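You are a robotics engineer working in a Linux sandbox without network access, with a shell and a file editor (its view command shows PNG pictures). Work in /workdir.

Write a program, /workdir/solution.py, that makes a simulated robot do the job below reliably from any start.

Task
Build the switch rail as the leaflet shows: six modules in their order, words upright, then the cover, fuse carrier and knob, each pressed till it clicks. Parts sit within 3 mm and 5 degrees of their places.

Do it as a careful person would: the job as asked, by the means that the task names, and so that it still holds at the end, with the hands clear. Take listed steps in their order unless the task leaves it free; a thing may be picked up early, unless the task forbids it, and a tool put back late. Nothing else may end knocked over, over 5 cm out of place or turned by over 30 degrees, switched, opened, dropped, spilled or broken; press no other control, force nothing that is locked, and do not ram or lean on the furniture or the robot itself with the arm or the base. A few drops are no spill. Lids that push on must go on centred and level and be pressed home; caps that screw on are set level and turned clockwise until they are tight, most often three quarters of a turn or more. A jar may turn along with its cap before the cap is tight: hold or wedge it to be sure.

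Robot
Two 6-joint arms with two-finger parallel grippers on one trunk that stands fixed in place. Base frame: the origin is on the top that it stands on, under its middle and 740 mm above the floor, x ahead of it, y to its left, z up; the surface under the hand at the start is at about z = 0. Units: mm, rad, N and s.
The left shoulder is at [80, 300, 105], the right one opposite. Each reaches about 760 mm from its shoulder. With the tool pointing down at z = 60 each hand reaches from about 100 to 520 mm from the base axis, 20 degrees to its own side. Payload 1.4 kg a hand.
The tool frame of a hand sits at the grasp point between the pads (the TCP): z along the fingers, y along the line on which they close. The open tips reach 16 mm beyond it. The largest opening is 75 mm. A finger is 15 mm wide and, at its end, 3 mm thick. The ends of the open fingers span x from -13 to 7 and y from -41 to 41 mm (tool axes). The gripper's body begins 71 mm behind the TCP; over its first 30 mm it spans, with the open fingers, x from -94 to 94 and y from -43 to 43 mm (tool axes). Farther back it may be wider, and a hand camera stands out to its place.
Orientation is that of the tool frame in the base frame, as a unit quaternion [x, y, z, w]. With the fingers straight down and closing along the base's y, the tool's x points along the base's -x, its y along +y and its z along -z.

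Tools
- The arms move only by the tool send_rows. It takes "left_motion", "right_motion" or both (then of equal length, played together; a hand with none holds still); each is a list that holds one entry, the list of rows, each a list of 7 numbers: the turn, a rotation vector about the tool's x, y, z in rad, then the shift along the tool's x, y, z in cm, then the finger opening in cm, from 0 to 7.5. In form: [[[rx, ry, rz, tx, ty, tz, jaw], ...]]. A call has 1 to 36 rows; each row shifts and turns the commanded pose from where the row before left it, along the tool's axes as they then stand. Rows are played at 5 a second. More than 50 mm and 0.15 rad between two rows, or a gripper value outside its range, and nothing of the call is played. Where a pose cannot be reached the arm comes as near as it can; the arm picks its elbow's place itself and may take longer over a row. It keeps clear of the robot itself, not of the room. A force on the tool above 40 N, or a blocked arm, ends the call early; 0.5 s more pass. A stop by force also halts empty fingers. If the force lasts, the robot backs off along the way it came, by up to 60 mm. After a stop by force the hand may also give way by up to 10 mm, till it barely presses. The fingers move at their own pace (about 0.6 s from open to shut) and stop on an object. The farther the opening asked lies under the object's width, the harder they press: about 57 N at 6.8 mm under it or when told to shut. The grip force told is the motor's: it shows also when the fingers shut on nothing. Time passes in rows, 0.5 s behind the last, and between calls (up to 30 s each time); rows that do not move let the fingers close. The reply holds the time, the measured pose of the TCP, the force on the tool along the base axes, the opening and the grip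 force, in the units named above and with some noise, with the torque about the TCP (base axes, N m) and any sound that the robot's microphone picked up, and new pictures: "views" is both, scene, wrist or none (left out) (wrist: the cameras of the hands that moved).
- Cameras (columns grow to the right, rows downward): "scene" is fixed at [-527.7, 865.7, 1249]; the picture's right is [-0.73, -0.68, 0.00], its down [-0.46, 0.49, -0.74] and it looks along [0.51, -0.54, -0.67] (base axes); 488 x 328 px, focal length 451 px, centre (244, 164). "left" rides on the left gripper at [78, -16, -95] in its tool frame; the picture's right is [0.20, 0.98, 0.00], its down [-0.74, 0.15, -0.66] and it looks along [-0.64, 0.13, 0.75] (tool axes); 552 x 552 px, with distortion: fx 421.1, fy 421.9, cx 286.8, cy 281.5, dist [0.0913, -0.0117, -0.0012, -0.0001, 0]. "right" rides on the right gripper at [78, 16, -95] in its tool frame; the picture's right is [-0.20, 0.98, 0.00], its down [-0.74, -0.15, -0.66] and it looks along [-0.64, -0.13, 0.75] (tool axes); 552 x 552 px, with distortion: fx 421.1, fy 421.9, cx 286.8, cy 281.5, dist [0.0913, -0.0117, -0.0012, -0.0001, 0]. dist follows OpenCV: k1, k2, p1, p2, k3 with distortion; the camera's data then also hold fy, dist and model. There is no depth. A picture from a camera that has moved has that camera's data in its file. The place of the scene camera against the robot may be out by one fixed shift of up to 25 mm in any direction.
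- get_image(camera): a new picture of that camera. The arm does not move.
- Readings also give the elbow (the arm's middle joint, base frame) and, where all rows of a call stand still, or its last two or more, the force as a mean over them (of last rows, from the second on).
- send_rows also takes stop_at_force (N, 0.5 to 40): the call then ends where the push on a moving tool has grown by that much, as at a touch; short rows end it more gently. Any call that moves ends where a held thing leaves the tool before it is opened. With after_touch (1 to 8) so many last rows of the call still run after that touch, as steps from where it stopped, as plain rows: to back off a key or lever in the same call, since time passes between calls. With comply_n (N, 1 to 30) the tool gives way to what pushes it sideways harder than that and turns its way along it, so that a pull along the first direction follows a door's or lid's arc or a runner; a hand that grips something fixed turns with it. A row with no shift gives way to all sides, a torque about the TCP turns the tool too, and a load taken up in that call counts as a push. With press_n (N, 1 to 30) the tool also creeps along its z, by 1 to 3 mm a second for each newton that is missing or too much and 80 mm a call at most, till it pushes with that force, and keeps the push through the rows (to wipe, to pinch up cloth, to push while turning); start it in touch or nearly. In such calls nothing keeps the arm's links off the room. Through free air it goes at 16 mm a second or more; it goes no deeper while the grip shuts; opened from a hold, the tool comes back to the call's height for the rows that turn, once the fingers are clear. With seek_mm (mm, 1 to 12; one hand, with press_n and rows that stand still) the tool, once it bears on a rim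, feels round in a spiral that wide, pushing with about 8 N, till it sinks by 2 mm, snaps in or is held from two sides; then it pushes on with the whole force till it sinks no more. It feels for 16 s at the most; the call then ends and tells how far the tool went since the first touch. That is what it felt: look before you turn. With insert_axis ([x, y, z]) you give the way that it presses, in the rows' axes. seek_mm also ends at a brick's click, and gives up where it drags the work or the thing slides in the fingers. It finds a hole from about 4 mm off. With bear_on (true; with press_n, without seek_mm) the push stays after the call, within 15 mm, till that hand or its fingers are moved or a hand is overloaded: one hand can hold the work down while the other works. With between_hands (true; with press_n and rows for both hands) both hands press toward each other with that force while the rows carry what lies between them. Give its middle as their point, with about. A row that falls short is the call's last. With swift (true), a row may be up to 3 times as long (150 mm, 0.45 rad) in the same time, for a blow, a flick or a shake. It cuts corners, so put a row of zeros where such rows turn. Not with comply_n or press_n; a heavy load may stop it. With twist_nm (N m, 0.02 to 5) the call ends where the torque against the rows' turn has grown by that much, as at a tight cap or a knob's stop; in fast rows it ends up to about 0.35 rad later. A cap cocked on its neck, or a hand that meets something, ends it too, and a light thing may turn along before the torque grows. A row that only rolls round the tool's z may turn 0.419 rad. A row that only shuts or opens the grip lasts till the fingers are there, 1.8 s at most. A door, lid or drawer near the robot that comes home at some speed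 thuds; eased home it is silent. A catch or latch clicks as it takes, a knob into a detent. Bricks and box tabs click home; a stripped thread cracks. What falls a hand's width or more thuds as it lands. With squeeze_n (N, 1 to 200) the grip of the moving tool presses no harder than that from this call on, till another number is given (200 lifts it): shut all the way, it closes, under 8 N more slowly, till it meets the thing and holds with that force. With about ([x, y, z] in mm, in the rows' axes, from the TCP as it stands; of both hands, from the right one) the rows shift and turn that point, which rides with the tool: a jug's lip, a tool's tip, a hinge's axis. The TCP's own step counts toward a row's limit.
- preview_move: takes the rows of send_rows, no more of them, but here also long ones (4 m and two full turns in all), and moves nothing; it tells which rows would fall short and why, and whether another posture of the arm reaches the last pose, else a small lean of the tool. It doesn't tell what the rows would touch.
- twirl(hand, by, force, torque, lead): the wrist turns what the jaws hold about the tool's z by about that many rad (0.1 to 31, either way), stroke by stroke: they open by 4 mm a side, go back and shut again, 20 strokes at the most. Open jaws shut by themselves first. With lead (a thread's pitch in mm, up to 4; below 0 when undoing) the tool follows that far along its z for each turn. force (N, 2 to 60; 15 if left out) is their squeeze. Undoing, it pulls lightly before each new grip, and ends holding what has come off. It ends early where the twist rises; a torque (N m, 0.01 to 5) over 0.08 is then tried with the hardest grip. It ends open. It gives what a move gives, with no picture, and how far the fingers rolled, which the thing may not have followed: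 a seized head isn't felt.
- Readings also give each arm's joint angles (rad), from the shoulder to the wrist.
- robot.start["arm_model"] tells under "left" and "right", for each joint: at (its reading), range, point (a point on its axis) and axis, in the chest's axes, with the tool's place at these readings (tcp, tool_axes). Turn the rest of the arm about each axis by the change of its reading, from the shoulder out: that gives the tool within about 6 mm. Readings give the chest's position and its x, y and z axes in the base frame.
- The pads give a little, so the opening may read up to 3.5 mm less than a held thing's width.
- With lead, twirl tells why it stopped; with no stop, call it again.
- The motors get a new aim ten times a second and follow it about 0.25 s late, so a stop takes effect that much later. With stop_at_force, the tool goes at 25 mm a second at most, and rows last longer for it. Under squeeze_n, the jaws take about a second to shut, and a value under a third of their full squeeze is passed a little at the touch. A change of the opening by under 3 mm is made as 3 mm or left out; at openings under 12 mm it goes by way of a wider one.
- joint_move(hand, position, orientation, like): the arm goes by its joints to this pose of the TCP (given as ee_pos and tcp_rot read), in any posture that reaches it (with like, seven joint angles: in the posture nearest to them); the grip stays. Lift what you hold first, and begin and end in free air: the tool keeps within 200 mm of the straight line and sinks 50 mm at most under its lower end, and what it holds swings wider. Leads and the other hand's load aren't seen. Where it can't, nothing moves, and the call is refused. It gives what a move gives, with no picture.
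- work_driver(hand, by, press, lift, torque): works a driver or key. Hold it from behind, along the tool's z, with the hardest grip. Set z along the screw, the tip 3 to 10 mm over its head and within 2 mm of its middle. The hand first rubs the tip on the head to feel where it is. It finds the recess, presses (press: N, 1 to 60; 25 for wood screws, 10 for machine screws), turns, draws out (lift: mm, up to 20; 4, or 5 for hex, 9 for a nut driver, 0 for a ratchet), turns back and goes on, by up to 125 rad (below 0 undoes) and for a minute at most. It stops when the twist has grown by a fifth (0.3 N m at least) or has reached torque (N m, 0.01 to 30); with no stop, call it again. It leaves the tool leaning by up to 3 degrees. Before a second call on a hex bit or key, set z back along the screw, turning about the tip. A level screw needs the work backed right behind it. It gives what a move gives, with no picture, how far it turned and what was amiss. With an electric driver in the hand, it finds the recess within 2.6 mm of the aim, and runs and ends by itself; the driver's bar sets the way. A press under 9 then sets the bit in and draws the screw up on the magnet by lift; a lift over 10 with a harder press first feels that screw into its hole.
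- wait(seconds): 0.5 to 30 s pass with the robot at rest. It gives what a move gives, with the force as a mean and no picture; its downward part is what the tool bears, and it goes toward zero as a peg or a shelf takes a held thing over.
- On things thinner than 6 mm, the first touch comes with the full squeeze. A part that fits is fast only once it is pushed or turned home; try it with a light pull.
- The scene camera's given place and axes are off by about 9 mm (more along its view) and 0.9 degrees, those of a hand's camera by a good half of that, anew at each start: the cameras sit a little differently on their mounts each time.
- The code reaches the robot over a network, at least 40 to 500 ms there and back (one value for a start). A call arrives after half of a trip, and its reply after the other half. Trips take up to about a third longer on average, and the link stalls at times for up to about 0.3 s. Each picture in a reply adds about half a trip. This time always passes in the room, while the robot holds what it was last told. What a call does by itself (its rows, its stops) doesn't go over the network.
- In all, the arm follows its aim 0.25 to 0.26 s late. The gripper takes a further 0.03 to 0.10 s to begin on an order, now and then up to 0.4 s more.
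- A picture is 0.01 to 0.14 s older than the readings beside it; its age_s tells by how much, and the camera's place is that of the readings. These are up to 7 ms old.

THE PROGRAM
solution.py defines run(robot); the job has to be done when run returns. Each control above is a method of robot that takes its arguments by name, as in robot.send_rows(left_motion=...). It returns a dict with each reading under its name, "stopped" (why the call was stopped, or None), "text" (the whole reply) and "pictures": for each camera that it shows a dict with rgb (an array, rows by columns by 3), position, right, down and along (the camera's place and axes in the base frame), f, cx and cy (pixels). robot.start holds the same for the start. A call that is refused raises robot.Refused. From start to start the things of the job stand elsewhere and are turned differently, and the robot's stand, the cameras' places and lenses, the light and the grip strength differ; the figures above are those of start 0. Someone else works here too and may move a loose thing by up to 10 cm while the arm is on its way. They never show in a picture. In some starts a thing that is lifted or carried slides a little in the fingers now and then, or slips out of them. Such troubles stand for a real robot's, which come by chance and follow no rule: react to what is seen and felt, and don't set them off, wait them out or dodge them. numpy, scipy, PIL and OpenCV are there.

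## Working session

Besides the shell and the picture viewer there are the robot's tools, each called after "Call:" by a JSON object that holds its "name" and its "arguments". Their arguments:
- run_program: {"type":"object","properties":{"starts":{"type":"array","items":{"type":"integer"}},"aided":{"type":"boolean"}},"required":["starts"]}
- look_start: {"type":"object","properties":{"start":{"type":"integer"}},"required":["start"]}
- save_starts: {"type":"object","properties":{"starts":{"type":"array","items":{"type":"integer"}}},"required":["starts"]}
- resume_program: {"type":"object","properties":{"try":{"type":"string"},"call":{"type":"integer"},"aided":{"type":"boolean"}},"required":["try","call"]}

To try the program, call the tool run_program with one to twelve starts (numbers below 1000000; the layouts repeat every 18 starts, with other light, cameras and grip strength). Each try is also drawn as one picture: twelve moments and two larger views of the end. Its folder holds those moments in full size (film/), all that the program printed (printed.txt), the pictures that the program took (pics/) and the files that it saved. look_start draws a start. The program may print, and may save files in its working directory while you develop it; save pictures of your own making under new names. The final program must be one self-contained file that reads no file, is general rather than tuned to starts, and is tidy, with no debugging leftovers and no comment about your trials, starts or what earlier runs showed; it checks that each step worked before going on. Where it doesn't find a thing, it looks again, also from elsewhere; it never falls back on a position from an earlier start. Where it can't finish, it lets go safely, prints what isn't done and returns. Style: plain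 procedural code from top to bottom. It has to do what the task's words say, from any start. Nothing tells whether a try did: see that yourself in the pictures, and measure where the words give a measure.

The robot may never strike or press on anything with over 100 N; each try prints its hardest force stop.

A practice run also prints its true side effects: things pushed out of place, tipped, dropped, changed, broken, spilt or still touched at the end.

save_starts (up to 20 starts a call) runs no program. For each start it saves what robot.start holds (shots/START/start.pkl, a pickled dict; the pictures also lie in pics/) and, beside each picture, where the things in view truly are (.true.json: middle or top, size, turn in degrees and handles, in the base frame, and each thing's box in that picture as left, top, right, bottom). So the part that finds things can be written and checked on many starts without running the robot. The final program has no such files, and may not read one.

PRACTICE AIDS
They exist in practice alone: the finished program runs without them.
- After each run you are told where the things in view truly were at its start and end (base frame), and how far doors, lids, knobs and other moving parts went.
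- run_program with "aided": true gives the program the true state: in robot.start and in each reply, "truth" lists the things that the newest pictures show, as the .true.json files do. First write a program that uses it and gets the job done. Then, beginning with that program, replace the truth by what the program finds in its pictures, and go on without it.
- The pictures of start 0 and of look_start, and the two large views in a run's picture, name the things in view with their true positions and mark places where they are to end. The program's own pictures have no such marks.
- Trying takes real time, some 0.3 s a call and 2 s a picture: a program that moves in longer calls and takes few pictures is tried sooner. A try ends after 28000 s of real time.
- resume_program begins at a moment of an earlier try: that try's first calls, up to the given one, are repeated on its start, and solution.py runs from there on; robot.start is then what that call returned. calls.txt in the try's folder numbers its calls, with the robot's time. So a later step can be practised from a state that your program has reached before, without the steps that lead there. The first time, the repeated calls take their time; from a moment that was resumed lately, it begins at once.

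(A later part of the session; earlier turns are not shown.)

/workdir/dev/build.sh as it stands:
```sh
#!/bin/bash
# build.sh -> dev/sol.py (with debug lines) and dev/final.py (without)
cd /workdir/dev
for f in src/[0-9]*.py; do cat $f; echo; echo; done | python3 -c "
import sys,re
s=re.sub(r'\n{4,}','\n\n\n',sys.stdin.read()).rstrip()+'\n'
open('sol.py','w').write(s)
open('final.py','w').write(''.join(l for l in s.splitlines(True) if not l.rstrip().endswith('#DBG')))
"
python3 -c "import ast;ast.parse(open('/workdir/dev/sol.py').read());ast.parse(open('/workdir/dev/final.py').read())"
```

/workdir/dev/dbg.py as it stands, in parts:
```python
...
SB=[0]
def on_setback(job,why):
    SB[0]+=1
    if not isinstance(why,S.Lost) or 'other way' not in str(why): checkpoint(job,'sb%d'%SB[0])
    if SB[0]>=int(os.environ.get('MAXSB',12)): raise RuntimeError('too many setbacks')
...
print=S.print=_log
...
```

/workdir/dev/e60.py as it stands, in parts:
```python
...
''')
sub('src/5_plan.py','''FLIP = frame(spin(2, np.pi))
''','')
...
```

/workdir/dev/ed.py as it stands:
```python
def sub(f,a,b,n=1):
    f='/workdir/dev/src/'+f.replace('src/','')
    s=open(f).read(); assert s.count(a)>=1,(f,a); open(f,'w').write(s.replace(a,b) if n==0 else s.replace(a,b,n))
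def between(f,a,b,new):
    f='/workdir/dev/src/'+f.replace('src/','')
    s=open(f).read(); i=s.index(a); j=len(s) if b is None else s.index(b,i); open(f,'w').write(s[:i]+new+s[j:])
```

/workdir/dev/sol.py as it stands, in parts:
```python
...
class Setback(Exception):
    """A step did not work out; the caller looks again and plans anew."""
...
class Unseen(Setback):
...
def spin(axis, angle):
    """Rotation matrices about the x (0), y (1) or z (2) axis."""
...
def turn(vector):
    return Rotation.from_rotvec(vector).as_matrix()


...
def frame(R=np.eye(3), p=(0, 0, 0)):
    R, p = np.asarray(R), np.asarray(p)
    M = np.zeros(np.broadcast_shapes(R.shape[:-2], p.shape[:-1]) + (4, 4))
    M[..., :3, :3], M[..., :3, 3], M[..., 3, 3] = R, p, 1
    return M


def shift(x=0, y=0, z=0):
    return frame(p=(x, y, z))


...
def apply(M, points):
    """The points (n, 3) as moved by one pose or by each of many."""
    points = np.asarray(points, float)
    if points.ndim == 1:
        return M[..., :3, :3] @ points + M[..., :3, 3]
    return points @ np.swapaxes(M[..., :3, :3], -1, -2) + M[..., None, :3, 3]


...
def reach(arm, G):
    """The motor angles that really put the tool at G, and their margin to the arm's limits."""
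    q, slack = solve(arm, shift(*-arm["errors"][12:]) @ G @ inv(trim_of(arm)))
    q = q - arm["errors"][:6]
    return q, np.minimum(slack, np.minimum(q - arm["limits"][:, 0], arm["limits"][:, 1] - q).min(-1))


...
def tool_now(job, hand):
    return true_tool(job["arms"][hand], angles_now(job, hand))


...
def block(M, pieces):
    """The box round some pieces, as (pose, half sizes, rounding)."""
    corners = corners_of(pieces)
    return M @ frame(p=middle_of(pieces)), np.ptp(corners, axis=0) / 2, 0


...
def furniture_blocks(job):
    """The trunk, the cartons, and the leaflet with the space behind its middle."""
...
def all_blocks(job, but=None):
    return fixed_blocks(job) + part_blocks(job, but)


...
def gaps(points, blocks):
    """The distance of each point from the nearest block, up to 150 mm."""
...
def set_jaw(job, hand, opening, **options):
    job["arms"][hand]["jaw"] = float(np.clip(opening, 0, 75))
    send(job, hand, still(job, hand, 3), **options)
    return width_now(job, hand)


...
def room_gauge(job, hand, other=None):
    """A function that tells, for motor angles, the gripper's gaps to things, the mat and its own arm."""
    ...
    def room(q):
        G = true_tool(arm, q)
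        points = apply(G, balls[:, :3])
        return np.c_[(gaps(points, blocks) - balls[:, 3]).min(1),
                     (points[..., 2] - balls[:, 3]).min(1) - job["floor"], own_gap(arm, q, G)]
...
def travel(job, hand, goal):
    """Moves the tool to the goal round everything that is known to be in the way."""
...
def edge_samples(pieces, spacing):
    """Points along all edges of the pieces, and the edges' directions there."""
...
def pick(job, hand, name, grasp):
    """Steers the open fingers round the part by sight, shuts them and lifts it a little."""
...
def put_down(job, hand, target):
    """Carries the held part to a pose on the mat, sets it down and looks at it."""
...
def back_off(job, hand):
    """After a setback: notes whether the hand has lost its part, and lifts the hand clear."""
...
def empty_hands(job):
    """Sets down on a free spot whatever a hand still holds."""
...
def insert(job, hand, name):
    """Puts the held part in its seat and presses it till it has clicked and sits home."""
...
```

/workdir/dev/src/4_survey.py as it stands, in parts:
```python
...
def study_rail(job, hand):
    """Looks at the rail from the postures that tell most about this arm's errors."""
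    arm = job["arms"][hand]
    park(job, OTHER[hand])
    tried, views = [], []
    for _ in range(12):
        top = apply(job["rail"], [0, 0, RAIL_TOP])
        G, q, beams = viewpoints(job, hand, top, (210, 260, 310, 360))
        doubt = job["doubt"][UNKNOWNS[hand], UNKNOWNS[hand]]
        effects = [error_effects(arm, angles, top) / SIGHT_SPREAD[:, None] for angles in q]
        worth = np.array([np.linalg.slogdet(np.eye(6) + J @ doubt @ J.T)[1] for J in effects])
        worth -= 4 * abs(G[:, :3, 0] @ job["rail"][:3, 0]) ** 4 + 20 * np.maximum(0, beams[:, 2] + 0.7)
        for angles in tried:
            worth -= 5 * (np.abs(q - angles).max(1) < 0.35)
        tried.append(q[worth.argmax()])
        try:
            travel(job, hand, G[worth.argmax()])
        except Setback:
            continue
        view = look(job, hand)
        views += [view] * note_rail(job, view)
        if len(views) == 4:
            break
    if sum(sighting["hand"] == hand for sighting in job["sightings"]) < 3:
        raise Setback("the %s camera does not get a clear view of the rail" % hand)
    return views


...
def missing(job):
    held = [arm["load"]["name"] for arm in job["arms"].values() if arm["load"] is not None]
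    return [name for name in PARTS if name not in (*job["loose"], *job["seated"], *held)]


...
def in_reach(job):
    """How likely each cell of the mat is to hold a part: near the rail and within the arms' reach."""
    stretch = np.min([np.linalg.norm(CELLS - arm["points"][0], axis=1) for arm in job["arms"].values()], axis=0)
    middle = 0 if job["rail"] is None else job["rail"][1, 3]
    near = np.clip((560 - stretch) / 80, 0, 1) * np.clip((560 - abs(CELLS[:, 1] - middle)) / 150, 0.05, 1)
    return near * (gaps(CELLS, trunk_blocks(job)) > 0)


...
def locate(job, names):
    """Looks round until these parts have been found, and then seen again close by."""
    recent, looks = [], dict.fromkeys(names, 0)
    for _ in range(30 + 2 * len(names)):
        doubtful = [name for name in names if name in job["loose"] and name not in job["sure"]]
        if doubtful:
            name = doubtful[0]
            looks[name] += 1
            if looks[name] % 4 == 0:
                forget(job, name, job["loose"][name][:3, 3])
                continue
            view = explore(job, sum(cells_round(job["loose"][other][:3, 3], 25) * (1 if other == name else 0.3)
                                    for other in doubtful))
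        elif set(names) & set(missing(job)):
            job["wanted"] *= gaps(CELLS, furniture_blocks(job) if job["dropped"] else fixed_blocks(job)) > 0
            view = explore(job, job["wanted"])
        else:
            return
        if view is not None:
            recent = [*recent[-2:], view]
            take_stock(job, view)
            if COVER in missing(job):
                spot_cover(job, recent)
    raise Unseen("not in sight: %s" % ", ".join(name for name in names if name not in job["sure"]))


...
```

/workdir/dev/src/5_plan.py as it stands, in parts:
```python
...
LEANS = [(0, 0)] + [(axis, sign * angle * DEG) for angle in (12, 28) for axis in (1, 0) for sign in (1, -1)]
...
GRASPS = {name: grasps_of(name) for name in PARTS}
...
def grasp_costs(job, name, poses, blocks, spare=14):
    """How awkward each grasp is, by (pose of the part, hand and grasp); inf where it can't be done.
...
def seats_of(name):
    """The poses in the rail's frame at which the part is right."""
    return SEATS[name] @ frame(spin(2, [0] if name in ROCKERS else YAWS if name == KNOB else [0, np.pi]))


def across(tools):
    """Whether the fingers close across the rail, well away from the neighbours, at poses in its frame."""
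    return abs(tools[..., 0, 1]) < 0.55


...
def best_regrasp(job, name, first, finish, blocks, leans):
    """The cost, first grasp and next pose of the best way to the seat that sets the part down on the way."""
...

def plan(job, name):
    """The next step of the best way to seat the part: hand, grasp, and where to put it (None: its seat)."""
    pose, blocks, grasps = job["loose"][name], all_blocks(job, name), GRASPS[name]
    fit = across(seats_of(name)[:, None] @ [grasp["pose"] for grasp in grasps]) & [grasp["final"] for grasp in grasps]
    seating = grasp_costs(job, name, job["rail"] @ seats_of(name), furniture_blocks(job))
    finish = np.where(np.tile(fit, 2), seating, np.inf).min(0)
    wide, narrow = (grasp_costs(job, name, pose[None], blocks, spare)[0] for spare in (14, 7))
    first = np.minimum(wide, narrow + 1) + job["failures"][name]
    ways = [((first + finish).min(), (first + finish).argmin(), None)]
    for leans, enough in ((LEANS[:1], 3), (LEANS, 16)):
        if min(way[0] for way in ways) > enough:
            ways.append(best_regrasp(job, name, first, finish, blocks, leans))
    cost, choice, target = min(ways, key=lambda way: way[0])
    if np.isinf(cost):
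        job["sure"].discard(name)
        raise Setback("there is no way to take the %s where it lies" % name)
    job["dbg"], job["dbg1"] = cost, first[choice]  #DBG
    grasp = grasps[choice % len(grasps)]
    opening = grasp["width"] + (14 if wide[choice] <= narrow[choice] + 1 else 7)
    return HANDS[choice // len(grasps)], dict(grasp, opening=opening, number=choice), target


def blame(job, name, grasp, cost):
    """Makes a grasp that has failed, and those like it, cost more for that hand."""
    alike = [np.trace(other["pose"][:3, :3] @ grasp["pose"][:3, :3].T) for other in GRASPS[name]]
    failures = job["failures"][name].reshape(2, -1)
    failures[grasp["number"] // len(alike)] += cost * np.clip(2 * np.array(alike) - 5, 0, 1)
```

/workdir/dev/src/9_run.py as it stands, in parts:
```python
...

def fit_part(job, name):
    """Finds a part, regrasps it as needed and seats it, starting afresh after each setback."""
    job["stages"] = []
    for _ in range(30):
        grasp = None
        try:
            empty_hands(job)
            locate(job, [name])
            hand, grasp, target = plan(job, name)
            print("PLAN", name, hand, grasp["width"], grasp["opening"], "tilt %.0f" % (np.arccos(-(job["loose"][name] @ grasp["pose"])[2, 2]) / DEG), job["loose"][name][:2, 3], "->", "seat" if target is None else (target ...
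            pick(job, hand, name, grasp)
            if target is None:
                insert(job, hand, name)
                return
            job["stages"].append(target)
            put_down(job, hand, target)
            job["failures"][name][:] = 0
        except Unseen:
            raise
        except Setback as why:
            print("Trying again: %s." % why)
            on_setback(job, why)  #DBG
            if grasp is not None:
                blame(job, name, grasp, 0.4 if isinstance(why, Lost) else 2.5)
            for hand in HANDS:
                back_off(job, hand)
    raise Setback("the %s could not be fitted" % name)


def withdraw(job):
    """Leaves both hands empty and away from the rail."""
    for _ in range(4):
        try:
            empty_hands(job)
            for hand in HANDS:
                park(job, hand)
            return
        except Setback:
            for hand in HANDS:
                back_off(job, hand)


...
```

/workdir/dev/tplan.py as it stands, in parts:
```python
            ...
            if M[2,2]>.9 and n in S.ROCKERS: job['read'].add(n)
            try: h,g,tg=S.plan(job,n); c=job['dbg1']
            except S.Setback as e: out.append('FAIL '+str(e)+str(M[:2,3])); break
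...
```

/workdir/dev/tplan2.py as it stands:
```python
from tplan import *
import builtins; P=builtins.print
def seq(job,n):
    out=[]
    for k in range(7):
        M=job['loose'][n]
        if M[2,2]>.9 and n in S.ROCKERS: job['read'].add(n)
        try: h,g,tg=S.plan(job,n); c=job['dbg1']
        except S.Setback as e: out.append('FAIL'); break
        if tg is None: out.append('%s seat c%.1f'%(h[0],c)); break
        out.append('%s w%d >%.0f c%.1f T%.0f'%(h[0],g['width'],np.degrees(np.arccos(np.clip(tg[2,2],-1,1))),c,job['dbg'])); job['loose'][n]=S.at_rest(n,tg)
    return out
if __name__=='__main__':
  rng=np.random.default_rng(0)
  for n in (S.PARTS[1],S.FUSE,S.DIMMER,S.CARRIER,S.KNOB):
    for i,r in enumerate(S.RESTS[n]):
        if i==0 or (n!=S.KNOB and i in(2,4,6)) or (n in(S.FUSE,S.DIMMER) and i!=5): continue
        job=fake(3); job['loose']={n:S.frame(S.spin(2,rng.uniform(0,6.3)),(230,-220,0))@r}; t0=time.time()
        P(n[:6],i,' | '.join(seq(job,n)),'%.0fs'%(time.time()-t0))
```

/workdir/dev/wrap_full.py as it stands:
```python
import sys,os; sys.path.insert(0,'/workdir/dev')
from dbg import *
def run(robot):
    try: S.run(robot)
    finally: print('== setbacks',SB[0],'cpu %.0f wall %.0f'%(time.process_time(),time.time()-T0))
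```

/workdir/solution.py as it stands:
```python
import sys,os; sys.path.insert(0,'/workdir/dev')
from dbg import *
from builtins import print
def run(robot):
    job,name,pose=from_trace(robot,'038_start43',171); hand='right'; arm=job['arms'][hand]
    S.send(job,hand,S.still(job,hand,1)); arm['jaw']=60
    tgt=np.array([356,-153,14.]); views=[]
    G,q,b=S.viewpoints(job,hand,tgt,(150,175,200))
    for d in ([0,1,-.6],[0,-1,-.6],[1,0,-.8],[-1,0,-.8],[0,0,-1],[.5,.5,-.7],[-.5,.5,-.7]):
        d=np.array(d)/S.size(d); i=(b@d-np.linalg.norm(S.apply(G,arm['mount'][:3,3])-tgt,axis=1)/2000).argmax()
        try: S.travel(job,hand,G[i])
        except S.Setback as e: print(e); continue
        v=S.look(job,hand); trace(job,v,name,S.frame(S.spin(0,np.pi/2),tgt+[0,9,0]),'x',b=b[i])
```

```bash
cd /workdir/dev; cat > e62.py <<'E'
from ed import *
between('src/5_plan.py','def plan(job, name):','def blame(','''def plan(job, name, aside=False):
    """The next step of the best way to seat the part: hand, grasp, and where to put it (None: its seat).

    With aside, the part is to be set down first in any case. Returns None if there is no way.
    """
    pose, blocks, grasps = job["loose"][name], all_blocks(job, name), GRASPS[name]
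    fit = across(seats_of(name)[:, None] @ [grasp["pose"] for grasp in grasps]) & [grasp["final"] for grasp in grasps]
    seating = grasp_costs(job, name, job["rail"] @ seats_of(name), furniture_blocks(job))
    finish = np.where(np.tile(fit, 2), seating, np.inf).min(0)
    wide, narrow = (grasp_costs(job, name, pose[None], blocks, spare)[0] for spare in (14, 7))
    first = np.minimum(wide, narrow + 1) + job["failures"][name]
    ways = [(np.inf if aside else (first + finish).min(), (first + finish).argmin(), None)]
    for leans, enough in ((LEANS[:1], 3), (LEANS, 16)):
        if min(way[0] for way in ways) > enough + first.min() * (len(leans) > 1) and np.isfinite(first).any():
            ways.append(best_regrasp(job, name, first, finish, blocks, leans))
    cost, choice, target = min(ways, key=lambda way: way[0])
    if np.isinf(cost):
        return None
    job["dbg"], job["dbg1"] = cost, first[choice]  #DBG
    grasp = grasps[choice % len(grasps)]
    opening = grasp["width"] + (14 if wide[choice] <= narrow[choice] + 1 else 7)
    return HANDS[choice // len(grasps)], dict(grasp, opening=opening, number=choice), target


def next_step(job, name):
    """The part to take next, and how: the part itself or, if it is hemmed in, a neighbour."""
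    step = plan(job, name)
    if step is not None:
        return name, *step
    points = apply(job["loose"][name], edge_samples(SHAPES[name], 15)[0])
    distance = lambda other: gaps(points, [block(job["loose"][other], SHAPES[other])]).min()
    for other in sorted(set(job["loose"]) - {name}, key=distance):
        step = plan(job, other, aside=True) if distance(other) < 40 else None
        if step is not None:
            return other, *step
    job["sure"].discard(name)
    raise Setback("there is no way to take the %s where it lies" % name)


''')
between('src/9_run.py','def fit_part(','def withdraw','''def fit_part(job, name):
    """Finds a part, regrasps it as needed and seats it, starting afresh after each setback."""
    job["stages"] = []
    for _ in range(30):
        grasp = None
        try:
            empty_hands(job)
            locate(job, [name])
            taken, hand, grasp, target = next_step(job, name)
            print("PLAN", taken, hand, grasp["width"], grasp["opening"], "tilt %.0f" % (np.arccos(-(job["loose"][taken] @ grasp["pose"])[2, 2]) / DEG), job["loose"][taken][:2, 3], "->", "seat" if target is None else (target[:2, 3], target[2, 2].round()), "c%.1f" % job["dbg1"])  #DBG
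            pick(job, hand, taken, grasp)
            if target is None:
                insert(job, hand, name)
                return
            job["stages"].append(target)
            put_down(job, hand, target)
            job["failures"][taken][:] = 0
        except Unseen:
            raise
        except Setback as why:
            print("Trying again: %s." % why)
            on_setback(job, why)  #DBG
            if grasp is not None:
                blame(job, taken, grasp, 0.4 if isinstance(why, Lost) else 2.5)
            for hand in HANDS:
                back_off(job, hand)
    raise Setback("the %s could not be fitted" % name)


''')
sub('src/9_run.py','''        except Setback:
            for hand in HANDS:
                back_off(job, hand)


def run''','''        except (Setback, job["robot"].Refused):
            for hand in HANDS:
                back_off(job, hand)


def run''')
sub('src/4_survey.py','''    recent, looks = [], dict.fromkeys(names, 0)
''','''    recent, looks, searches = [], dict.fromkeys(names, 0), 0
''')
sub('src/4_survey.py','''        elif set(names) & set(missing(job)):
''','''        elif set(names) & set(missing(job)):
            searches += 1
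            if searches == 12:
                job["dropped"] |= set(names) & set(missing(job))
                job["wanted"] = in_reach(job)
''')
sub('src/4_survey.py','range(30 + 2 * len(names))','range(40 + 2 * len(names))')
E
python3 e62.py; sed -i "s/try: h,g,tg=S.plan(job,n); c=job\['dbg1'\]/try: _,h,g,tg=S.next_step(job,n); c=job['dbg1']/" tplan.py tplan2.py; cat p2.txt
```

```text
red ov 1 l w46 >0 c0.6 T6 | l seat c0.0 5s
red ov 3 r w28 >82 c0.6 T10 | l w28 >0 c1.0 T7 | l seat c0.0 12s
```

```bash
cd /workdir/dev; python3 - <<'E'
from ed import *
sub('src/5_plan.py','''        if min(way[0] for way in ways) > enough + first.min() * (len(leans) > 1) and np.isfinite(first).any():
''','''        if min(way[0] for way in ways) > first.min() + enough:
''')
sub('src/5_plan.py','(LEANS, 16)','(LEANS, 15)')
E
./build.sh
cat > wrap_chaos.py <<'E'
import sys,os; sys.path.insert(0,'/workdir/dev')
from dbg import *
os.environ.setdefault('MAXSB','40')
start=int(os.getcwd().split('start')[-1]); rng=np.random.default_rng(start)
victims=set(rng.choice([n for n in S.PARTS if n!=S.COVER],4,replace=False))|({S.COVER} if rng.random()<.35 else set())
_pick=S.pick
def pick(job,hand,name,grasp):
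    _pick(job,hand,name,grasp)
    if name not in victims: return
    victims.discard(name)
    arm=job['arms'][hand]; home=S.tool_now(job,hand); room=S.room_gauge(job,hand)
    for _ in range(400):
        a=rng.uniform(0,6.3); d=rng.uniform(30,170)
        G=S.frame(S.spin(2,rng.uniform(-1.5,1.5))@S.turn(rng.normal(0,.35,3)*[1,1,0])@home[:3,:3],home[:3,3]*[1,1,0]+[d*np.cos(a),d*np.sin(a),rng.uniform(70,110)])
        q,m=S.reach(arm,G)
        if m>.08 and room(q[None]).min()>14 and G[2,2]<-.6:
            try: S.travel(job,hand,G); break
            except S.Setback: pass
    print('CHAOS drop',name,'at',S.tool_now(job,hand)[:3,3])
    S.set_jaw(job,hand,75); load=arm['load']; arm['load']=None
    S.set_jaw(job,hand,0)
    try: S.travel(job,hand,S.shift(z=40)@home)
    except S.Setback: pass
    arm['load']=load
    raise S.Setback('chaos')
S.pick=pick
def run(robot):
    try: S.run(robot)
    finally: print('== setbacks',SB[0],'cpu %.0f wall %.0f'%(time.process_time(),time.time()-T0))
E
cp wrap_full.py ../solution.py; sleep 420; cat p2.txt
```

```text
red ov 1 l w46 >0 c0.6 T6 | l seat c0.0 5s
red ov 3 r w28 >82 c0.6 T10 | l w28 >0 c1.0 T7 | l seat c0.0 12s
red ov 5 r w46 >180 c0.2 T15 | r w46 >94 c0.6 T12 | l w46 >0 c0.5 T5 | l seat c0.0 152s
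white  5 r w46 >110 c0.4 T17 | l w46 >0 c0.6 T5 | l seat c0.1 70s
grey d 5 r w46 >82 c0.2 T8 | r w46 >0 c0.6 T5 | r seat c0.0 13s
fuse c 1 r w27 >90 c0.3 T13 | l w27 >0 c1.7 T10 | l seat c0.0 10s
fuse c 3 r w27 >70 c0.5 T9 | l w27 >0 c0.6 T5 | l seat c0.0 11s
fuse c 5 r w16 >90 c0.6 T13 | l w16 >0 c1.0 T9 | l seat c0.0 11s
fuse c 7 r w27 >180 c0.5 T26 | r w27 >118 c0.4 T22 | l w27 >0 c1.4 T9 | l seat c0.0 123s
```

```bash
cd /workdir/dev; sleep 60; cat p2.txt | tail -2; pkill -f tplan2; cp wrap_chaos.py ../solution.py; python3 -c "
import sol; print('ok')"
```

```text
knob 1 r w27 >102 c2.2 T17 | r w27 >0 c4.5 T10 | r seat c0.0 101s
knob 2 r w27 >90 c0.4 T12 | r w27 >0 c3.7 T9 | r seat c0.0 18s
ok
```

Call:
{"name": "run_program", "arguments": {"starts": [30,43]}}

```text
start 30: the program ran to its end; ended at 1211 s after 505 calls; force stops 0; side effects: none; picture: runs/041_start30/film.png
truly, at the start (base frame, mm): white fuse module middle [352.0, -262.0, 17.0], turned -13.0 degrees; red oven module middle [184.0, -153.0, 14.0], turned -15.0 degrees; blue fridge module middle [155.0, 33.0, 14.0], turned -2.0 degrees; green washer module middle [236.0, -392.0, 14.0], turned -135.0 degrees; yellow hood module middle [306.0, 230.0, 14.0], turned -107.0 degrees; grey dimmer module middle [228.0, 120.0, 14.0], turned 108.0 degrees; switch rail cover middle [382.0, -104.0, 4.0], turned 116.0 degrees; black fuse carrier middle [373.0, -362.0, 10.0], turned 8.0 degrees; dimmer knob middle [319.0, 88.0, 9.0], turned 46.0 degrees; rail housing carton middle [465.0, 410.0, 30.0], turned -92.0 degrees; switch rail leaflet middle [574.0, -97.0, 133.0], turned -90.0 degrees; rail module carton middle [465.0, -590.0, 30.0], turned -88.0 degrees
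truly, at the end (base frame, mm): white fuse module middle [250.0, -12.0, 37.0], turned -90.0 degrees; red oven module middle [250.0, -44.0, 40.0], turned -90.0 degrees; blue fridge module middle [250.0, -75.0, 40.0], turned -90.0 degrees; green washer module middle [366.0, -512.0, 22.0], turned -82.0 degrees; yellow hood module middle [306.0, 230.0, 14.0], turned -107.0 degrees; switch rail cover middle [382.0, -104.0, 4.0], turned 116.0 degrees; black fuse carrier middle [369.0, -365.0, 10.0], turned 10.0 degrees; rail housing carton middle [465.0, 410.0, 30.0], turned -92.0 degrees; rail module carton middle [465.0, -590.0, 30.0], turned -88.0 degrees
Giving up: the green washer module could not be fitted.
Not fitted: green washer module, yellow hood module, grey dimmer module, cover, fuse carrier, knob.
== setbacks 34 cpu 485 wall 1291

start 43: the program ran to its end; ended at 1741 s after 751 calls; force stops 2, the hardest at 56 N; side effects: none; picture: runs/041_start43/film.png
truly, at the start (base frame, mm): white fuse module middle [390.0, -131.0, 17.0], turned 137.0 degrees; red oven module middle [145.0, -224.0, 14.0], turned 35.0 degrees; blue fridge module middle [235.0, 140.0, 14.0], turned -35.0 degrees; green washer module middle [140.0, -139.0, 14.0], turned 161.0 degrees; yellow hood module middle [401.0, 331.0, 14.0], turned -131.0 degrees; grey dimmer module middle [365.0, 52.0, 14.0], turned -39.0 degrees; switch rail cover middle [370.0, -268.0, 4.0], turned 173.0 degrees; black fuse carrier middle [350.0, -378.0, 10.0], turned -21.0 degrees; dimmer knob middle [436.0, 67.0, 9.0], turned -21.0 degrees; rail housing carton middle [515.0, 460.0, 30.0], turned -92.0 degrees; rail module carton middle [515.0, -540.0, 30.0], turned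 -88.0 degrees; switch rail leaflet middle [624.0, -40.0, 133.0], turned -90.0 degrees
truly, at the end (base frame, mm): white fuse module middle [300.0, 38.0, 37.0], turned -90.0 degrees; red oven module middle [300.0, 7.0, 40.0], turned -90.0 degrees; blue fridge module middle [300.0, -24.0, 40.0], turned -90.0 degrees; green washer module middle [300.0, -56.0, 40.0], turned -90.0 degrees; yellow hood module middle [300.0, -87.0, 40.0], turned -90.0 degrees; grey dimmer module middle [300.0, -118.0, 43.0], turned -90.0 degrees; switch rail cover middle [300.0, -40.0, 48.0], turned -90.0 degrees; black fuse carrier middle [301.0, 38.0, 55.0], turned 90.0 degrees; dimmer knob middle [300.0, -118.0, 62.0], turned 177.0 degrees; rail housing carton middle [515.0, 460.0, 30.0], turned -92.0 degrees; rail module carton middle [515.0, -540.0, 30.0], turned -88.0 degrees
==  carton [19.6 -10.7 -2.3]
All nine parts are fitted.
== setbacks 16 cpu 481 wall 1735
```

```bash
cd /workdir/runs; grep -n "CHAOS\|SLIP\|Trying\|hunt\|PLAN\|bore" 041_start30/log.txt | cut -c1-170 | uniq -f1 | head -70; echo; grep -n "CHAOS\|SLIP\|Trying\|hunt\|PLAN\|bore\|force" 041_start43/log.txt | cut -c1-170 | head -100
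```

```text
30:PLAN white fuse module right 32 46 tilt 0 [ 352.7  -265.04] -> seat c0.0
34:CHAOS drop white fuse module at [ 407.07 -320.13   95.92]
35:Trying again: chaos.
37:    SLIP white fuse module at [ 354.75 -263.26  113.24] after 15.7 s
39: 26 t286 r white  hunt sure=0.95 shown=0.74 at=[421.6 -262.0 16.2] up=[-0.0 0.0 -1.0]
41:PLAN white fuse module right 46 60 tilt 15 [ 421.97 -262.33] -> (array([ 410., -285.]), np.float64(-1.0)) c0.1
43:Trying again: the white fuse module is not where it was.
47:PLAN white fuse module right 46 60 tilt 23 [ 342.03 -213.41] -> (array([398.94, 150.28]), np.float64(-0.0)) c3.0
57:PLAN white fuse module left 46 60 tilt 45 [402.37 141.97] -> (array([395., 150.]), np.float64(1.0)) c0.5
67:PLAN white fuse module left 32 46 tilt 0 [395.75 149.81] -> seat c0.0
86:PLAN red oven module right 46 60 tilt 37 [ 206.19 -157.05] -> (array([ 155., -450.]), np.float64(1.0)) c1.9
91:CHAOS drop red oven module at [ 230.69 -191.39   90.79]
92:Trying again: chaos.
94:    SLIP red oven module at [ 160.15 -143.38   92.53] after 15.8 s
97:PLAN red oven module right 46 60 tilt 23 [ 197.28 -179.72] -> (array([395., 105.]), np.float64(-1.0)) c3.5
108:Trying again: that is not the red oven module.
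121:PLAN red oven module left 46 60 tilt 45 [398.07 103.74] -> (array([414.94, 123.45]), np.float64(-0.0)) c0.5
130:PLAN red oven module right 46 60 tilt 37 [417.19 130.13] -> (array([ 380., -450.]), np.float64(1.0)) c0.2
139:PLAN red oven module right 32 46 tilt 0 [ 386.88 -453.47] -> seat c0.0
157:PLAN blue fridge module left 46 60 tilt 8 [179.57  31.41] -> (array([444.91, 243.33]), np.float64(0.0)) c2.0
168:PLAN blue fridge module right 46 60 tilt 45 [445.43 244.76] -> (array([ 410., -285.]), np.float64(1.0)) c0.7
177:PLAN blue fridge module right 32 46 tilt 0 [ 410.44 -286.9 ] -> seat c0.0
194:PLAN green washer module right 46 60 tilt 0 [ 221.14 -407.49] -> (array([ 273.42, -406.58]), np.float64(0.0)) c0.0
198:CHAOS drop green washer module at [ 373.15 -480.03   89.48]
199:Trying again: chaos.
201:    SLIP green washer module at [ 238.64 -393.67   99.16] after 14.5 s
208:Trying again: there is no way to take the green washer module where it lies.

37:PLAN white fuse module right 32 46 tilt 0 [ 391.45 -132.38] -> seat c0.1
41:CHAOS drop white fuse module at [380.12 -66.1  103.88]
42:Trying again: chaos.
44:    SLIP white fuse module at [ 394.6  -131.96  109.1 ] after 10.6 s
47:PLAN white fuse module right 46 60 tilt 7 [ 430.47 -100.03] -> (array([ 444.17, -165.55]), np.float64(0.0)) c0.0
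52:    t318 None stopped in row 3 (right hand): the force on the tool changed by as much as was asked; the commanded pose now l [-1.8, -0.1, -0.7]
55:PLAN white fuse module left 46 60 tilt 37 [ 443.51 -164.36] -> (array([275., 270.]), np.float64(1.0)) c0.2
60:    t364 None stopped in row 3 (left hand): the force on the tool changed by as much as was asked; the commanded pose now li [1.5, 0.2, 0.3]
63:PLAN white fuse module left 32 46 tilt 0 [274.8  269.17] -> seat c0.0
69:Trying again: the white fuse module did not come along.
71:    SLIP white fuse module at [278.17 266.62  70.17] after 2.7 s
74: 46 t397 l white  hunt sure=0.91 shown=0.46 at=[271.9 263.8 15.3] up=[0.0 0.0 1.0]
77:PLAN white fuse module left 32 46 tilt 0 [274.26 262.44] -> seat c0.0
96:PLAN red oven module right 46 60 tilt 30 [ 162.08 -213.27] -> (array([ 425.  , -183.98]), np.float64(0.0)) c5.5
101:    t502 None stopped in row 3 (right hand): the force on the tool changed by as much as was asked; the commanded pose now l [-0.4, 0.2, 0.4]
104:PLAN red oven module left 46 60 tilt 45 [ 426.66 -182.23] -> (array([275., 270.]), np.float64(1.0)) c0.5
109:    t547 None stopped in row 3 (left hand): the force on the tool changed by as much as was asked; the commanded pose now li [-0.1, 0.3, -1.0]
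112:PLAN red oven module left 32 46 tilt 0 [275.18 266.65] -> seat c0.3
130:PLAN blue fridge module left 46 60 tilt 0 [246.16 130.4 ] -> (array([240.09, 191.67]), np.float64(0.0)) c0.0
135:CHAOS drop blue fridge module at [133.41 170.11  86.4 ]
136:Trying again: chaos.
138:    SLIP blue fridge module at [232.24 136.78  97.55] after 14.9 s
141:PLAN blue fridge module left 46 60 tilt 37 [188.78  88.3 ] -> (array([185., 150.]), np.float64(1.0)) c1.1
144:Trying again: the blue fridge module lies the other way round.
145:PLAN blue fridge module left 46 60 tilt 37 [189.81  88.9 ] -> (array([245., 210.]), np.float64(1.0)) c1.2
150:    t690 None stopped in row 3 (left hand): the force on the tool changed by as much as was asked; the commanded pose now li [0.3, 0.7, -0.6]
153:PLAN blue fridge module left 32 46 tilt 0 [243.3 207.6] -> seat c0.0
172:PLAN green washer module right 46 60 tilt 7 [ 123.74 -132.89] -> (array([126.58, -76.58]), np.float64(0.0)) c0.1
176:CHAOS drop green washer module at [ 199.17 -229.6    97.01]
177:Trying again: chaos.
179:    SLIP green washer module at [ 150.55 -139.69   98.56] after 15.8 s
182:PLAN green washer module right 46 60 tilt 15 [ 172.15 -182.83] -> (array([126.58, -76.58]), np.float64(0.0)) c0.2
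188:    t839 None stopped in row 2 (right hand): the force on the tool changed by as much as was asked; the commanded pose now l [-0.2, 0.1, -0.4]
191:PLAN green washer module right 46 60 tilt 37 [123.59 -75.59] -> (array([ 230., -390.]), np.float64(1.0)) c0.3
194:Trying again: the green washer module lies the other way round.
195:PLAN green washer module right 46 60 tilt 37 [122.93 -76.28] -> (array([ 230., -390.]), np.float64(1.0)) c0.3
200:    t901 None stopped in row 3 (right hand): the force on the tool changed by as much as was asked; the commanded pose now l [-0.1, 0.0, -0.7]
203:PLAN green washer module right 32 46 tilt 0 [ 232.23 -386.11] -> seat c0.1
220:PLAN yellow hood module left 46 60 tilt 23 [386.27 317.46] -> (array([399.91, 258.33]), np.float64(0.0)) c0.2
226:    t983 None stopped in row 3 (left hand): the force on the tool changed by as much as was asked; the commanded pose now li [-1.4, 0.1, 0.0]
229:PLAN yellow hood module left 46 60 tilt 37 [400.59 258.47] -> (array([ 440., -150.]), np.float64(1.0)) c0.6
235:    t1016 None stopped in row 3 (left hand): the force on the tool changed by as much as was asked; the commanded pose now li [-0.6, 1.3, -0.5]
238:PLAN yellow hood module right 32 46 tilt 0 [ 444.69 -153.  ] -> seat c0.1
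240:Trying again: the yellow hood module is not where it was.
244:PLAN yellow hood module right 32 46 tilt 0 [ 486.49 -115.6 ] -> seat c1.8
261:PLAN grey dimmer module left 46 60 tilt 0 [383.8   37.41] -> (array([431.78, 185.84]), np.float64(0.0)) c3.8
266:    t1120 None stopped in row 3 (left hand): the force on the tool changed by as much as was asked; the commanded pose now li [-1.6, 0.5, -0.9]
269:PLAN grey dimmer module right 46 60 tilt 45 [430.35 186.67] -> (array([ 440., -150.]), np.float64(1.0)) c0.8
275:    t1167 None stopped in row 3 (right hand): the force on the tool changed by as much as was asked; the commanded pose now l [0.6, 0.3, -0.4]
278:PLAN grey dimmer module right 32 46 tilt 0 [ 439.9  -148.21] -> seat c0.2
295:PLAN cover right 58 72 tilt 0 [ 375.54 -269.55] -> seat c0.0
312:PLAN fuse carrier right 27 41 tilt 0 [ 349.66 -379.81] -> (array([155.,  90.]), np.float64(1.0)) c0.0
317:CHAOS drop fuse carrier at [ 323.66 -252.39   81.21]
318:Trying again: chaos.
320:    SLIP fuse carrier at [ 349.99 -382.37  100.4 ] after 15.8 s
323:Trying again: there is no way to take the fuse carrier where it lies.
326:Trying again: there is no way to take the fuse carrier where it lies.
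329:PLAN fuse carrier right 27 41 tilt 15 [ 376.67 -244.41] -> (array([155.  ,  21.61]), np.float64(-0.0)) c0.8
335:    t1368 None stopped in row 3 (right hand): the force on the tool changed by as much as was asked; the commanded pose now l [0.4, -0.1, -1.5]
338:PLAN fuse carrier left 27 41 tilt 45 [157.3   32.18] -> (array([335., 210.]), np.float64(1.0)) c3.4
340:    t1398 None stopped in row 4 (left hand): the force on the tool passed its limit at 56 N (the readings are from after the  [-0.4, -0.2, 2.5]
342:    t1401 None stopped in row 2 (left hand): the force on the tool passed its limit at 42 N (the readings are from after the  [-0.5, 4.6, 13.3]
344:Trying again: the fuse carrier lies differently.
346:PLAN fuse carrier left 27 41 tilt 40 [155.17   3.94] -> (array([245., 210.]), np.float64(1.0)) c1.4
348:Trying again: the fuse carrier lies differently.
350:PLAN fuse carrier right 27 41 tilt 33 [155.28  19.97] -> (array([155.,  90.]), np.float64(1.0)) c0.9
352:Trying again: the fuse carrier lies differently.
354:PLAN fuse carrier left 27 41 tilt 40 [155.96  14.04] -> (array([245., 210.]), np.float64(1.0)) c1.2
358:Trying again: the fuse carrier lies differently.
360:PLAN fuse carrier left 27 41 tilt 40 [154.99   5.38] -> (array([245., 210.]), np.float64(1.0)) c1.8
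362:Trying again: the fuse carrier lies differently.
364:PLAN fuse carrier right 27 34 tilt 1 [154.5    7.67] -> (array([155.  ,  20.71]), np.float64(-0.0)) c3.6
366:Trying again: the fuse carrier lies differently.
368:PLAN fuse carrier left 27 41 tilt 38 [156.06  11.43] -> (array([155.,  90.]), np.float64(1.0)) c2.0
374:    t1609 None stopped in row 2 (left hand): the force on the tool changed by as much as was asked; the commanded pose now li [-0.3, 0.2, 0.2]
377:PLAN fuse carrier left 27 41 tilt 0 [155.84  91.99] -> seat c0.1
394:PLAN knob right 27 41 tilt 30 [436.75  67.09] -> (array([ 410., -285.]), np.float64(1.0)) c0.2
400:    t1694 None stopped in row 3 (right hand): the force on the tool changed by as much as was asked; the commanded pose now l [-0.1, -0.1, -0.3]
403:PLAN knob right 27 41 tilt 0 [ 408.13 -290.49] -> seat c0.0
```

```bash
cd /workdir/runs; sed -n '317,368p' 041_start43/log.txt | cut -c1-200; echo; sed -n '97,121p;198,214p' 041_start30/log.txt | cut -c1-200
```

```text
CHAOS drop fuse carrier at [ 323.66 -252.39   81.21]
Trying again: chaos.
checkpoint sb8 t 1287.5 cpu 242 wall 1176
    SLIP fuse carrier at [ 349.99 -382.37  100.4 ] after 15.8 s
172 t1295 r fuse c spot sure=0.58 shown=1 at=[377.1 -252.2 4.8] label=fuse carrier
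173 t1299 r fuse c stock sure=0.89 shown=1 moved=[5.9 3.1 -3.0 36.4 -21.0 39.0]
Trying again: there is no way to take the fuse carrier where it lies.
checkpoint sb9 t 1298.6 cpu 246 wall 1186
174 t1305 r fuse c stock sure=0.82 shown=1 moved=[1.4 -0.3 -3.1 3.7 1.5 1.6]
Trying again: there is no way to take the fuse carrier where it lies.
checkpoint sb10 t 1304.7 cpu 248 wall 1192
175 t1311 r fuse c stock sure=0.94 shown=1 moved=[-0.5 -0.3 0.9 93.1 -50.2 68.6]
PLAN fuse carrier right 27 41 tilt 15 [ 376.67 -244.41] -> (array([155.  ,  21.61]), np.float64(-0.0)) c0.8
176 t1345 r fuse c track sure=0.93 shown=1 moved=[-5.5 -1.9 0.5 -0.4 0.3 -0.2]
177 t1346 r fuse c track sure=0.95 shown=1 moved=[0.1 -0.5 0.2 -0.4 -0.0 -0.1]
178 t1350 r fuse c track sure=0.79 shown=1 moved=[0.3 1.4 -1.1 -0.3 0.0 0.1]
    closed 25.7 [ 0.2  -0.14 -0.46  0.    0.24  0.24]
179 t1363 r fuse c load edges=0.88 e0=0.88 e1=0.89 paints=0.95 moved=[-0.1 -0.1 -0.1 -0.0 -0.0 -0.0] w=25.70
    t1368 None stopped in row 3 (right hand): the force on the tool changed by as much as was asked; the commanded pose now l [0.4, -0.1, -1.5]
    put [0.12 2.99 2.04 0.57 0.16 0.18] [0.4, -0.1, -1.5]
180 t1371 r fuse c track sure=0.62 shown=1 moved=[2.6 8.7 -1.3 1.1 -0.5 -2.8]
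PLAN fuse carrier left 27 41 tilt 45 [157.3   32.18] -> (array([335., 210.]), np.float64(1.0)) c3.4
181 t1394 l fuse c track sure=0.82 shown=1 moved=[-2.2 -27.5 2.6 -19.4 1.1 0.5]
    t1398 None stopped in row 4 (left hand): the force on the tool passed its limit at 56 N (the readings are from after the  [-0.4, -0.2, 2.5]
182 t1398 l fuse c track sure=0.83 shown=1 moved=[-0.2 -0.9 1.1 1.3 -0.1 0.3]
    t1401 None stopped in row 2 (left hand): the force on the tool passed its limit at 42 N (the readings are from after the  [-0.5, 4.6, 13.3]
183 t1401 l fuse c track sure=0.94 shown=1 moved=[-0.1 -0.4 -2.9 41.5 -0.8 2.0]
Trying again: the fuse carrier lies differently.
checkpoint sb11 t 1400.7 cpu 337 wall 1343
PLAN fuse carrier left 27 41 tilt 40 [155.17   3.94] -> (array([245., 210.]), np.float64(1.0)) c1.4
184 t1418 l fuse c track sure=0.76 shown=1 moved=[0.2 1.9 -0.7 103.4 0.7 -0.6]
Trying again: the fuse carrier lies differently.
checkpoint sb12 t 1417.7 cpu 347 wall 1363
PLAN fuse carrier right 27 41 tilt 33 [155.28  19.97] -> (array([155.,  90.]), np.float64(1.0)) c0.9
185 t1446 r fuse c track sure=0.89 shown=1 moved=[0.5 8.2 1.2 -1.3 -49.1 -172.8]
Trying again: the fuse carrier lies differently.
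checkpoint sb13 t 1446.2 cpu 355 wall 1387
PLAN fuse carrier left 27 41 tilt 40 [155.96  14.04] -> (array([245., 210.]), np.float64(1.0)) c1.2
186 t1476 l fuse c track sure=0.73 shown=1 moved=[-1.1 -9.0 -1.9 0.0 0.0 -1.9]
187 t1479 l fuse c track sure=0.64 shown=1 moved=[0.5 9.4 7.0 0.0 0.0 2.7]
188 t1482 l fuse c track sure=0.77 shown=1 moved=[-0.3 -9.1 -6.1 -2.3 169.3 59.9]
Trying again: the fuse carrier lies differently.
checkpoint sb14 t 1482.1 cpu 369 wall 1424
PLAN fuse carrier left 27 41 tilt 40 [154.99   5.38] -> (array([245., 210.]), np.float64(1.0)) c1.8
189 t1497 l fuse c track sure=0.80 shown=1 moved=[-0.4 -0.9 -0.6 -2.2 -171.1 50.8]
Trying again: the fuse carrier lies differently.
checkpoint sb15 t 1497.0 cpu 377 wall 1441
PLAN fuse carrier right 27 34 tilt 1 [154.5    7.67] -> (array([155.  ,  20.71]), np.float64(-0.0)) c3.6
190 t1550 r fuse c track sure=0.78 shown=1 moved=[1.5 6.2 3.4 4.4 173.7 -35.1]
Trying again: the fuse carrier lies differently.
checkpoint sb16 t 1550.1 cpu 446 wall 1540
PLAN fuse carrier left 27 41 tilt 38 [156.06  11.43] -> (array([155.,  90.]), np.float64(1.0)) c2.0

PLAN red oven module right 46 60 tilt 23 [ 197.28 -179.72] -> (array([395., 105.]), np.float64(-1.0)) c3.5
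 60 t611 r red ov track sure=0.76 shown=1 moved=[-1.5 0.8 1.8 0.5 -0.1 0.2]
 61 t614 r red ov track sure=0.68 shown=1 moved=[0.1 0.5 -0.3 0.2 -0.1 0.2]
    closed 45.1 [ 0.2  -0.2   0.1  -0.17  0.17 -0.12]
 62 t626 r red ov load edges=0.94 e0=0.94 e1=0.94 paints=0.94 moved=[-0.6 -0.0 -0.4 -0.0 0.0 0.0] w=45.10
 63 t626 r yellow stock sure=0.80 shown=0.81 moved=[6.5 -4.3 7.0 1.9 0.7 4.3]
 64 t626 r knob stock sure=0.89 shown=0.94 moved=[6.5 -5.2 4.2 1.2 0.3 0.0]
    t632 None stopped in row 2 (right hand): the force on the tool changed by as much as was asked; the commanded pose now l [1.2, -0.1, 0.2]
    put [-0.28  1.11  5.58  0.34 -0.16  0.41] [1.2, -0.1, 0.2]
 65 t635 r red ov track sure=0.85 shown=1 moved=[3.3 -2.4 5.2 1.1 0.2 1.0]
    SWAP red oven module grey dimmer module {'yell': -1368, 'grey': -1109, 'red ': -1368, 'blue': -1368, 'gree': -1367}
Trying again: that is not the red oven module.
checkpoint sb4 t 635.0 cpu 311 wall 702
 66 t644 r red ov stock sure=0.36 shown=1 moved=[6.0 -0.5 4.7 0.3 -0.0 -0.2]
 67 t644 r yellow stock sure=0.81 shown=1 moved=[-3.9 5.4 5.9 1.8 -0.0 -3.4]
 68 t644 r grey d spot sure=0.67 shown=1 at=[225.9 147.9 12.7] label=red oven module
    SWAP red oven module grey dimmer module {'yell': -2802, 'grey': -618, 'red ': -2802, 'blue': -2801, 'gree': -2747}
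 69 t652 r red ov stock sure=0.93 shown=1 moved=[0.2 -0.2 4.9 0.5 0.1 -0.1]
    SWAP red oven module grey dimmer module {'yell': -1106, 'grey': -926, 'red ': -1105, 'blue': -1105, 'gree': -1103}
 70 t656 r red ov stock sure=0.35 shown=1 moved=[-0.7 -2.6 4.1 0.3 0.1 0.4]
 71 t656 r grey d spot sure=0.63 shown=1 at=[225.1 147.6 12.7] label=red oven module
    SWAP red oven module grey dimmer module {'yell': -2799, 'grey': -644, 'red ': -2793, 'blue': -2793, 'gree': -2732}
 72 t667 r red ov spot sure=0.84 shown=1 at=[397.0 105.2 39.1] label=red oven module
 73 t673 r red ov stock sure=0.95 shown=1 moved=[1.1 -1.4 3.4 0.2 -0.0 -0.3]
PLAN red oven module left 46 60 tilt 45 [398.07 103.74] -> (array([414.94, 123.45]), np.float64(-0.0)) c0.5
CHAOS drop green washer module at [ 373.15 -480.03   89.48]
Trying again: chaos.
checkpoint sb5 t 1003.6 cpu 444 wall 1122
    SLIP green washer module at [ 238.64 -393.67   99.16] after 14.5 s
116 t1012 r red ov spot sure=0.58 shown=1 at=[338.2 -513.7 19.7] label=green washer module
117 t1018 r green  stock sure=0.48 shown=0.99 moved=[4.6 -3.9 2.6 -0.3 -0.7 0.1]
118 t1024 r green  stock sure=0.49 shown=1.00 moved=[-3.1 -0.7 4.4 -0.5 -0.2 -0.1]
119 t1029 r green  stock sure=0.48 shown=1 moved=[3.3 0.6 1.9 -0.5 -0.6 0.2]
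120 t1038 r green  spot sure=0.64 shown=1 at=[342.7 -518.9 20.0] label=green washer module
121 t1042 r green  stock sure=0.82 shown=1 moved=[0.7 -0.1 3.0 -0.1 -0.4 -1.5]
Trying again: there is no way to take the green washer module where it lies.
checkpoint sb6 t 1041.5 cpu 461 wall 1162
122 t1046 r green  stock sure=0.79 shown=1 moved=[-0.2 -0.1 2.3 -0.0 -0.4 -0.2]
Trying again: there is no way to take the green washer module where it lies.
checkpoint sb7 t 1046.5 cpu 461 wall 1166
123 t1052 r green  stock sure=0.77 shown=1 moved=[2.0 2.3 3.0 -0.3 -0.3 0.9]
Trying again: there is no way to take the green washer module where it lies.
```

```bash
cd /workdir/dev; cat zoom.py; python3 zoom.py 4 3 50 ../runs/041_start43/tr/{173,175,180,181,183,184,185,187}.pkl
```

```text
from dbg import *
import sys,glob
# zoom.py cols scale half pkl.. : zoomed overlay (flipped) around the traced part; append :r for raw
cols,sc,half=int(sys.argv[1]),int(sys.argv[2]),int(sys.argv[3]); ims=[]
for f in sys.argv[4:]:
    raw=f.endswith(':r'); o=pickle.load(open(f.split(':')[0],'rb')); v=o['view']
    pcs=S.rail_pieces(dict(seated=o['seated'])) if o['name']=='rail' else S.SHAPES[o['name']]
    im=cv2.resize(v['rgb'],None,fx=sc,fy=sc,interpolation=cv2.INTER_CUBIC)
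    im=(255*(im/255.)**.7).astype(np.uint8)
    if not raw:
        P,D=S.edge_samples(pcs,.8); idx,px,*_=S.visible_edges(v,pcs,S.inv(o['camera'])@o['pose'],P,D,v['free'],0)
        for u in px: cv2.circle(im,tuple(np.round((u+.5)*sc-.5).astype(int)),1,(255,0,255),-1)
    c=S.project(v['K'],S.apply(S.inv(o['camera'])@o['pose'],S.middle_of(pcs))) if o['name'] not in('rail',S.COVER) else np.array([287,270])
    c=np.clip(c.astype(int),half,552-half)
    im=im[(c[1]-half)*sc:(c[1]+half)*sc,(c[0]-half)*sc:(c[0]+half)*sc][::-1,::-1,::-1].copy()
    cv2.putText(im,f.split('/')[-1],(4,14),0,0.5,(0,255,255),1); ims.append(im)
while len(ims)%cols: ims.append(ims[0]*0)
cv2.imwrite('/workdir/dev/v/a.png',np.vstack([np.hstack(ims[i:i+cols]) for i in range(0,len(ims),cols)]))Traceback (most recent call last):
  File "/workdir/dev/zoom.py", line 11, in <module>
    P,D=S.edge_samples(pcs,.8); idx,px,*_=S.visible_edges(v,pcs,S.inv(o['camera'])@o['pose'],P,D,v['free'],0)
                                          ~~~~~~~~~~~~~~~^^^^^^^^^^^^^^^^^^^^^^^^^^^^^^^^^^^^^^^^^^^^^^^^^^^^
  File "/workdir/dev/sol.py", line 767, in visible_edges
    (d1, p1, n1), (d2, p2, n2) = (cast_from(view, pieces, M, pixels + s * normals) for s in (-0.1, 0.1))
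    ^^^^^^^^^^^^^^^^^^^^^^^^^^
  File "/workdir/dev/sol.py", line 767, in <genexpr>
    (d1, p1, n1), (d2, p2, n2) = (cast_from(view, pieces, M, pixels + s * normals) for s in (-0.1, 0.1))
                                  ~~~~~~~~~^^^^^^^^^^^^^^^^^^^^^^^^^^^^^^^^^^^^^^^
  File "/workdir/dev/sol.py", line 638, in cast_from
    return depth, np.where((paint == METAL) & (normal @ (view["up"] @ M[:3, :3]) < 0.5), MIRROR, paint), normal
                                                         ~~~~^^^^^^
KeyError: 'up'
```

```bash
cd /workdir/dev; sed -i "s/v=o\['view'\]$/v=o['view']; v['up']=o['camera'][2,:3]/" zoom.py; python3 zoom.py 4 2 75 ../runs/041_start43/tr/{173,175,180,181,183,184,185,187}.pkl && echo ok
```

```text
ok
```

View /workdir/dev/v/a.png

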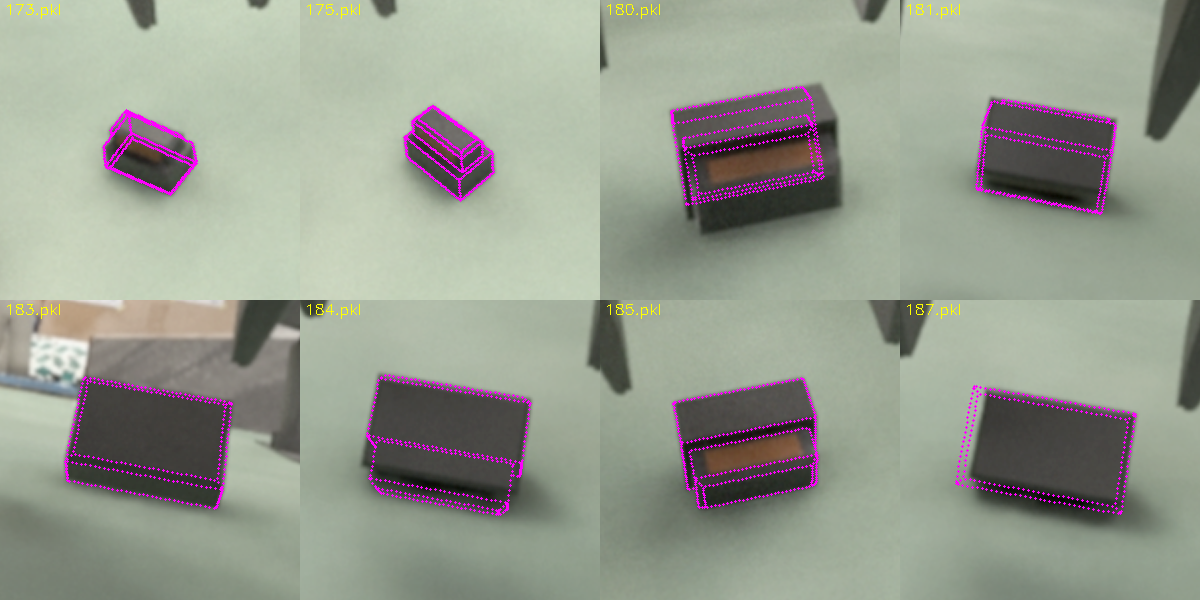

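```bash
cd /workdir/dev; python3 zoom.py 4 3 50 ../runs/041_start43/tr/{176,177,178,180,185,190}.pkl:r ../runs/041_start43/tr/{177,191}.pkl && echo ok; sed -n '368,380p' ../runs/041_start43/log.txt | cut -c1-150
```

```text
ok
PLAN fuse carrier left 27 41 tilt 38 [156.06  11.43] -> (array([155.,  90.]), np.float64(1.0)) c2.0
191 t1583 l fuse c track sure=0.73 shown=1 moved=[0.1 -6.2 -2.2 -2.0 2.3 0.9]
192 t1586 l fuse c track sure=0.74 shown=1 moved=[-0.1 -0.1 0.2 -1.1 -0.2 0.3]
193 t1592 l fuse c track sure=0.88 shown=1 moved=[0.2 -0.6 -0.8 8.7 -0.3 1.2]
    closed 26.1 [ 0.68 -0.75 -0.29  0.28  0.08  0.22]
194 t1604 l fuse c load edges=1.00 e0=0.57 e1=0.57 paints=0.97 moved=[0.9 0.1 -1.3 0.0 -5.6 0.1] w=26.10
    t1609 None stopped in row 2 (left hand): the force on the tool changed by as much as was asked; the commanded pose now li [-0.3, 0.2, 0.2]
    put [-1.97 -0.45  0.95 -0.14  0.41  0.05] [-0.3, 0.2, 0.2]
195 t1612 l fuse c track sure=1.00 shown=1 moved=[2.8 2.4 0.5 -0.0 -0.0 0.1]
PLAN fuse carrier left 27 41 tilt 0 [155.84  91.99] -> seat c0.1
196 t1616 l fuse c track sure=0.96 shown=1 moved=[-0.3 -1.3 0.3 0.1 -0.1 -0.2]
197 t1619 l fuse c track sure=0.99 shown=1 moved=[0.4 -0.4 -0.5 -0.5 0.8 0.3]
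    closed 25.7 [ 0.55 -0.42 -0.09  0.28  0.96  0.04]
```

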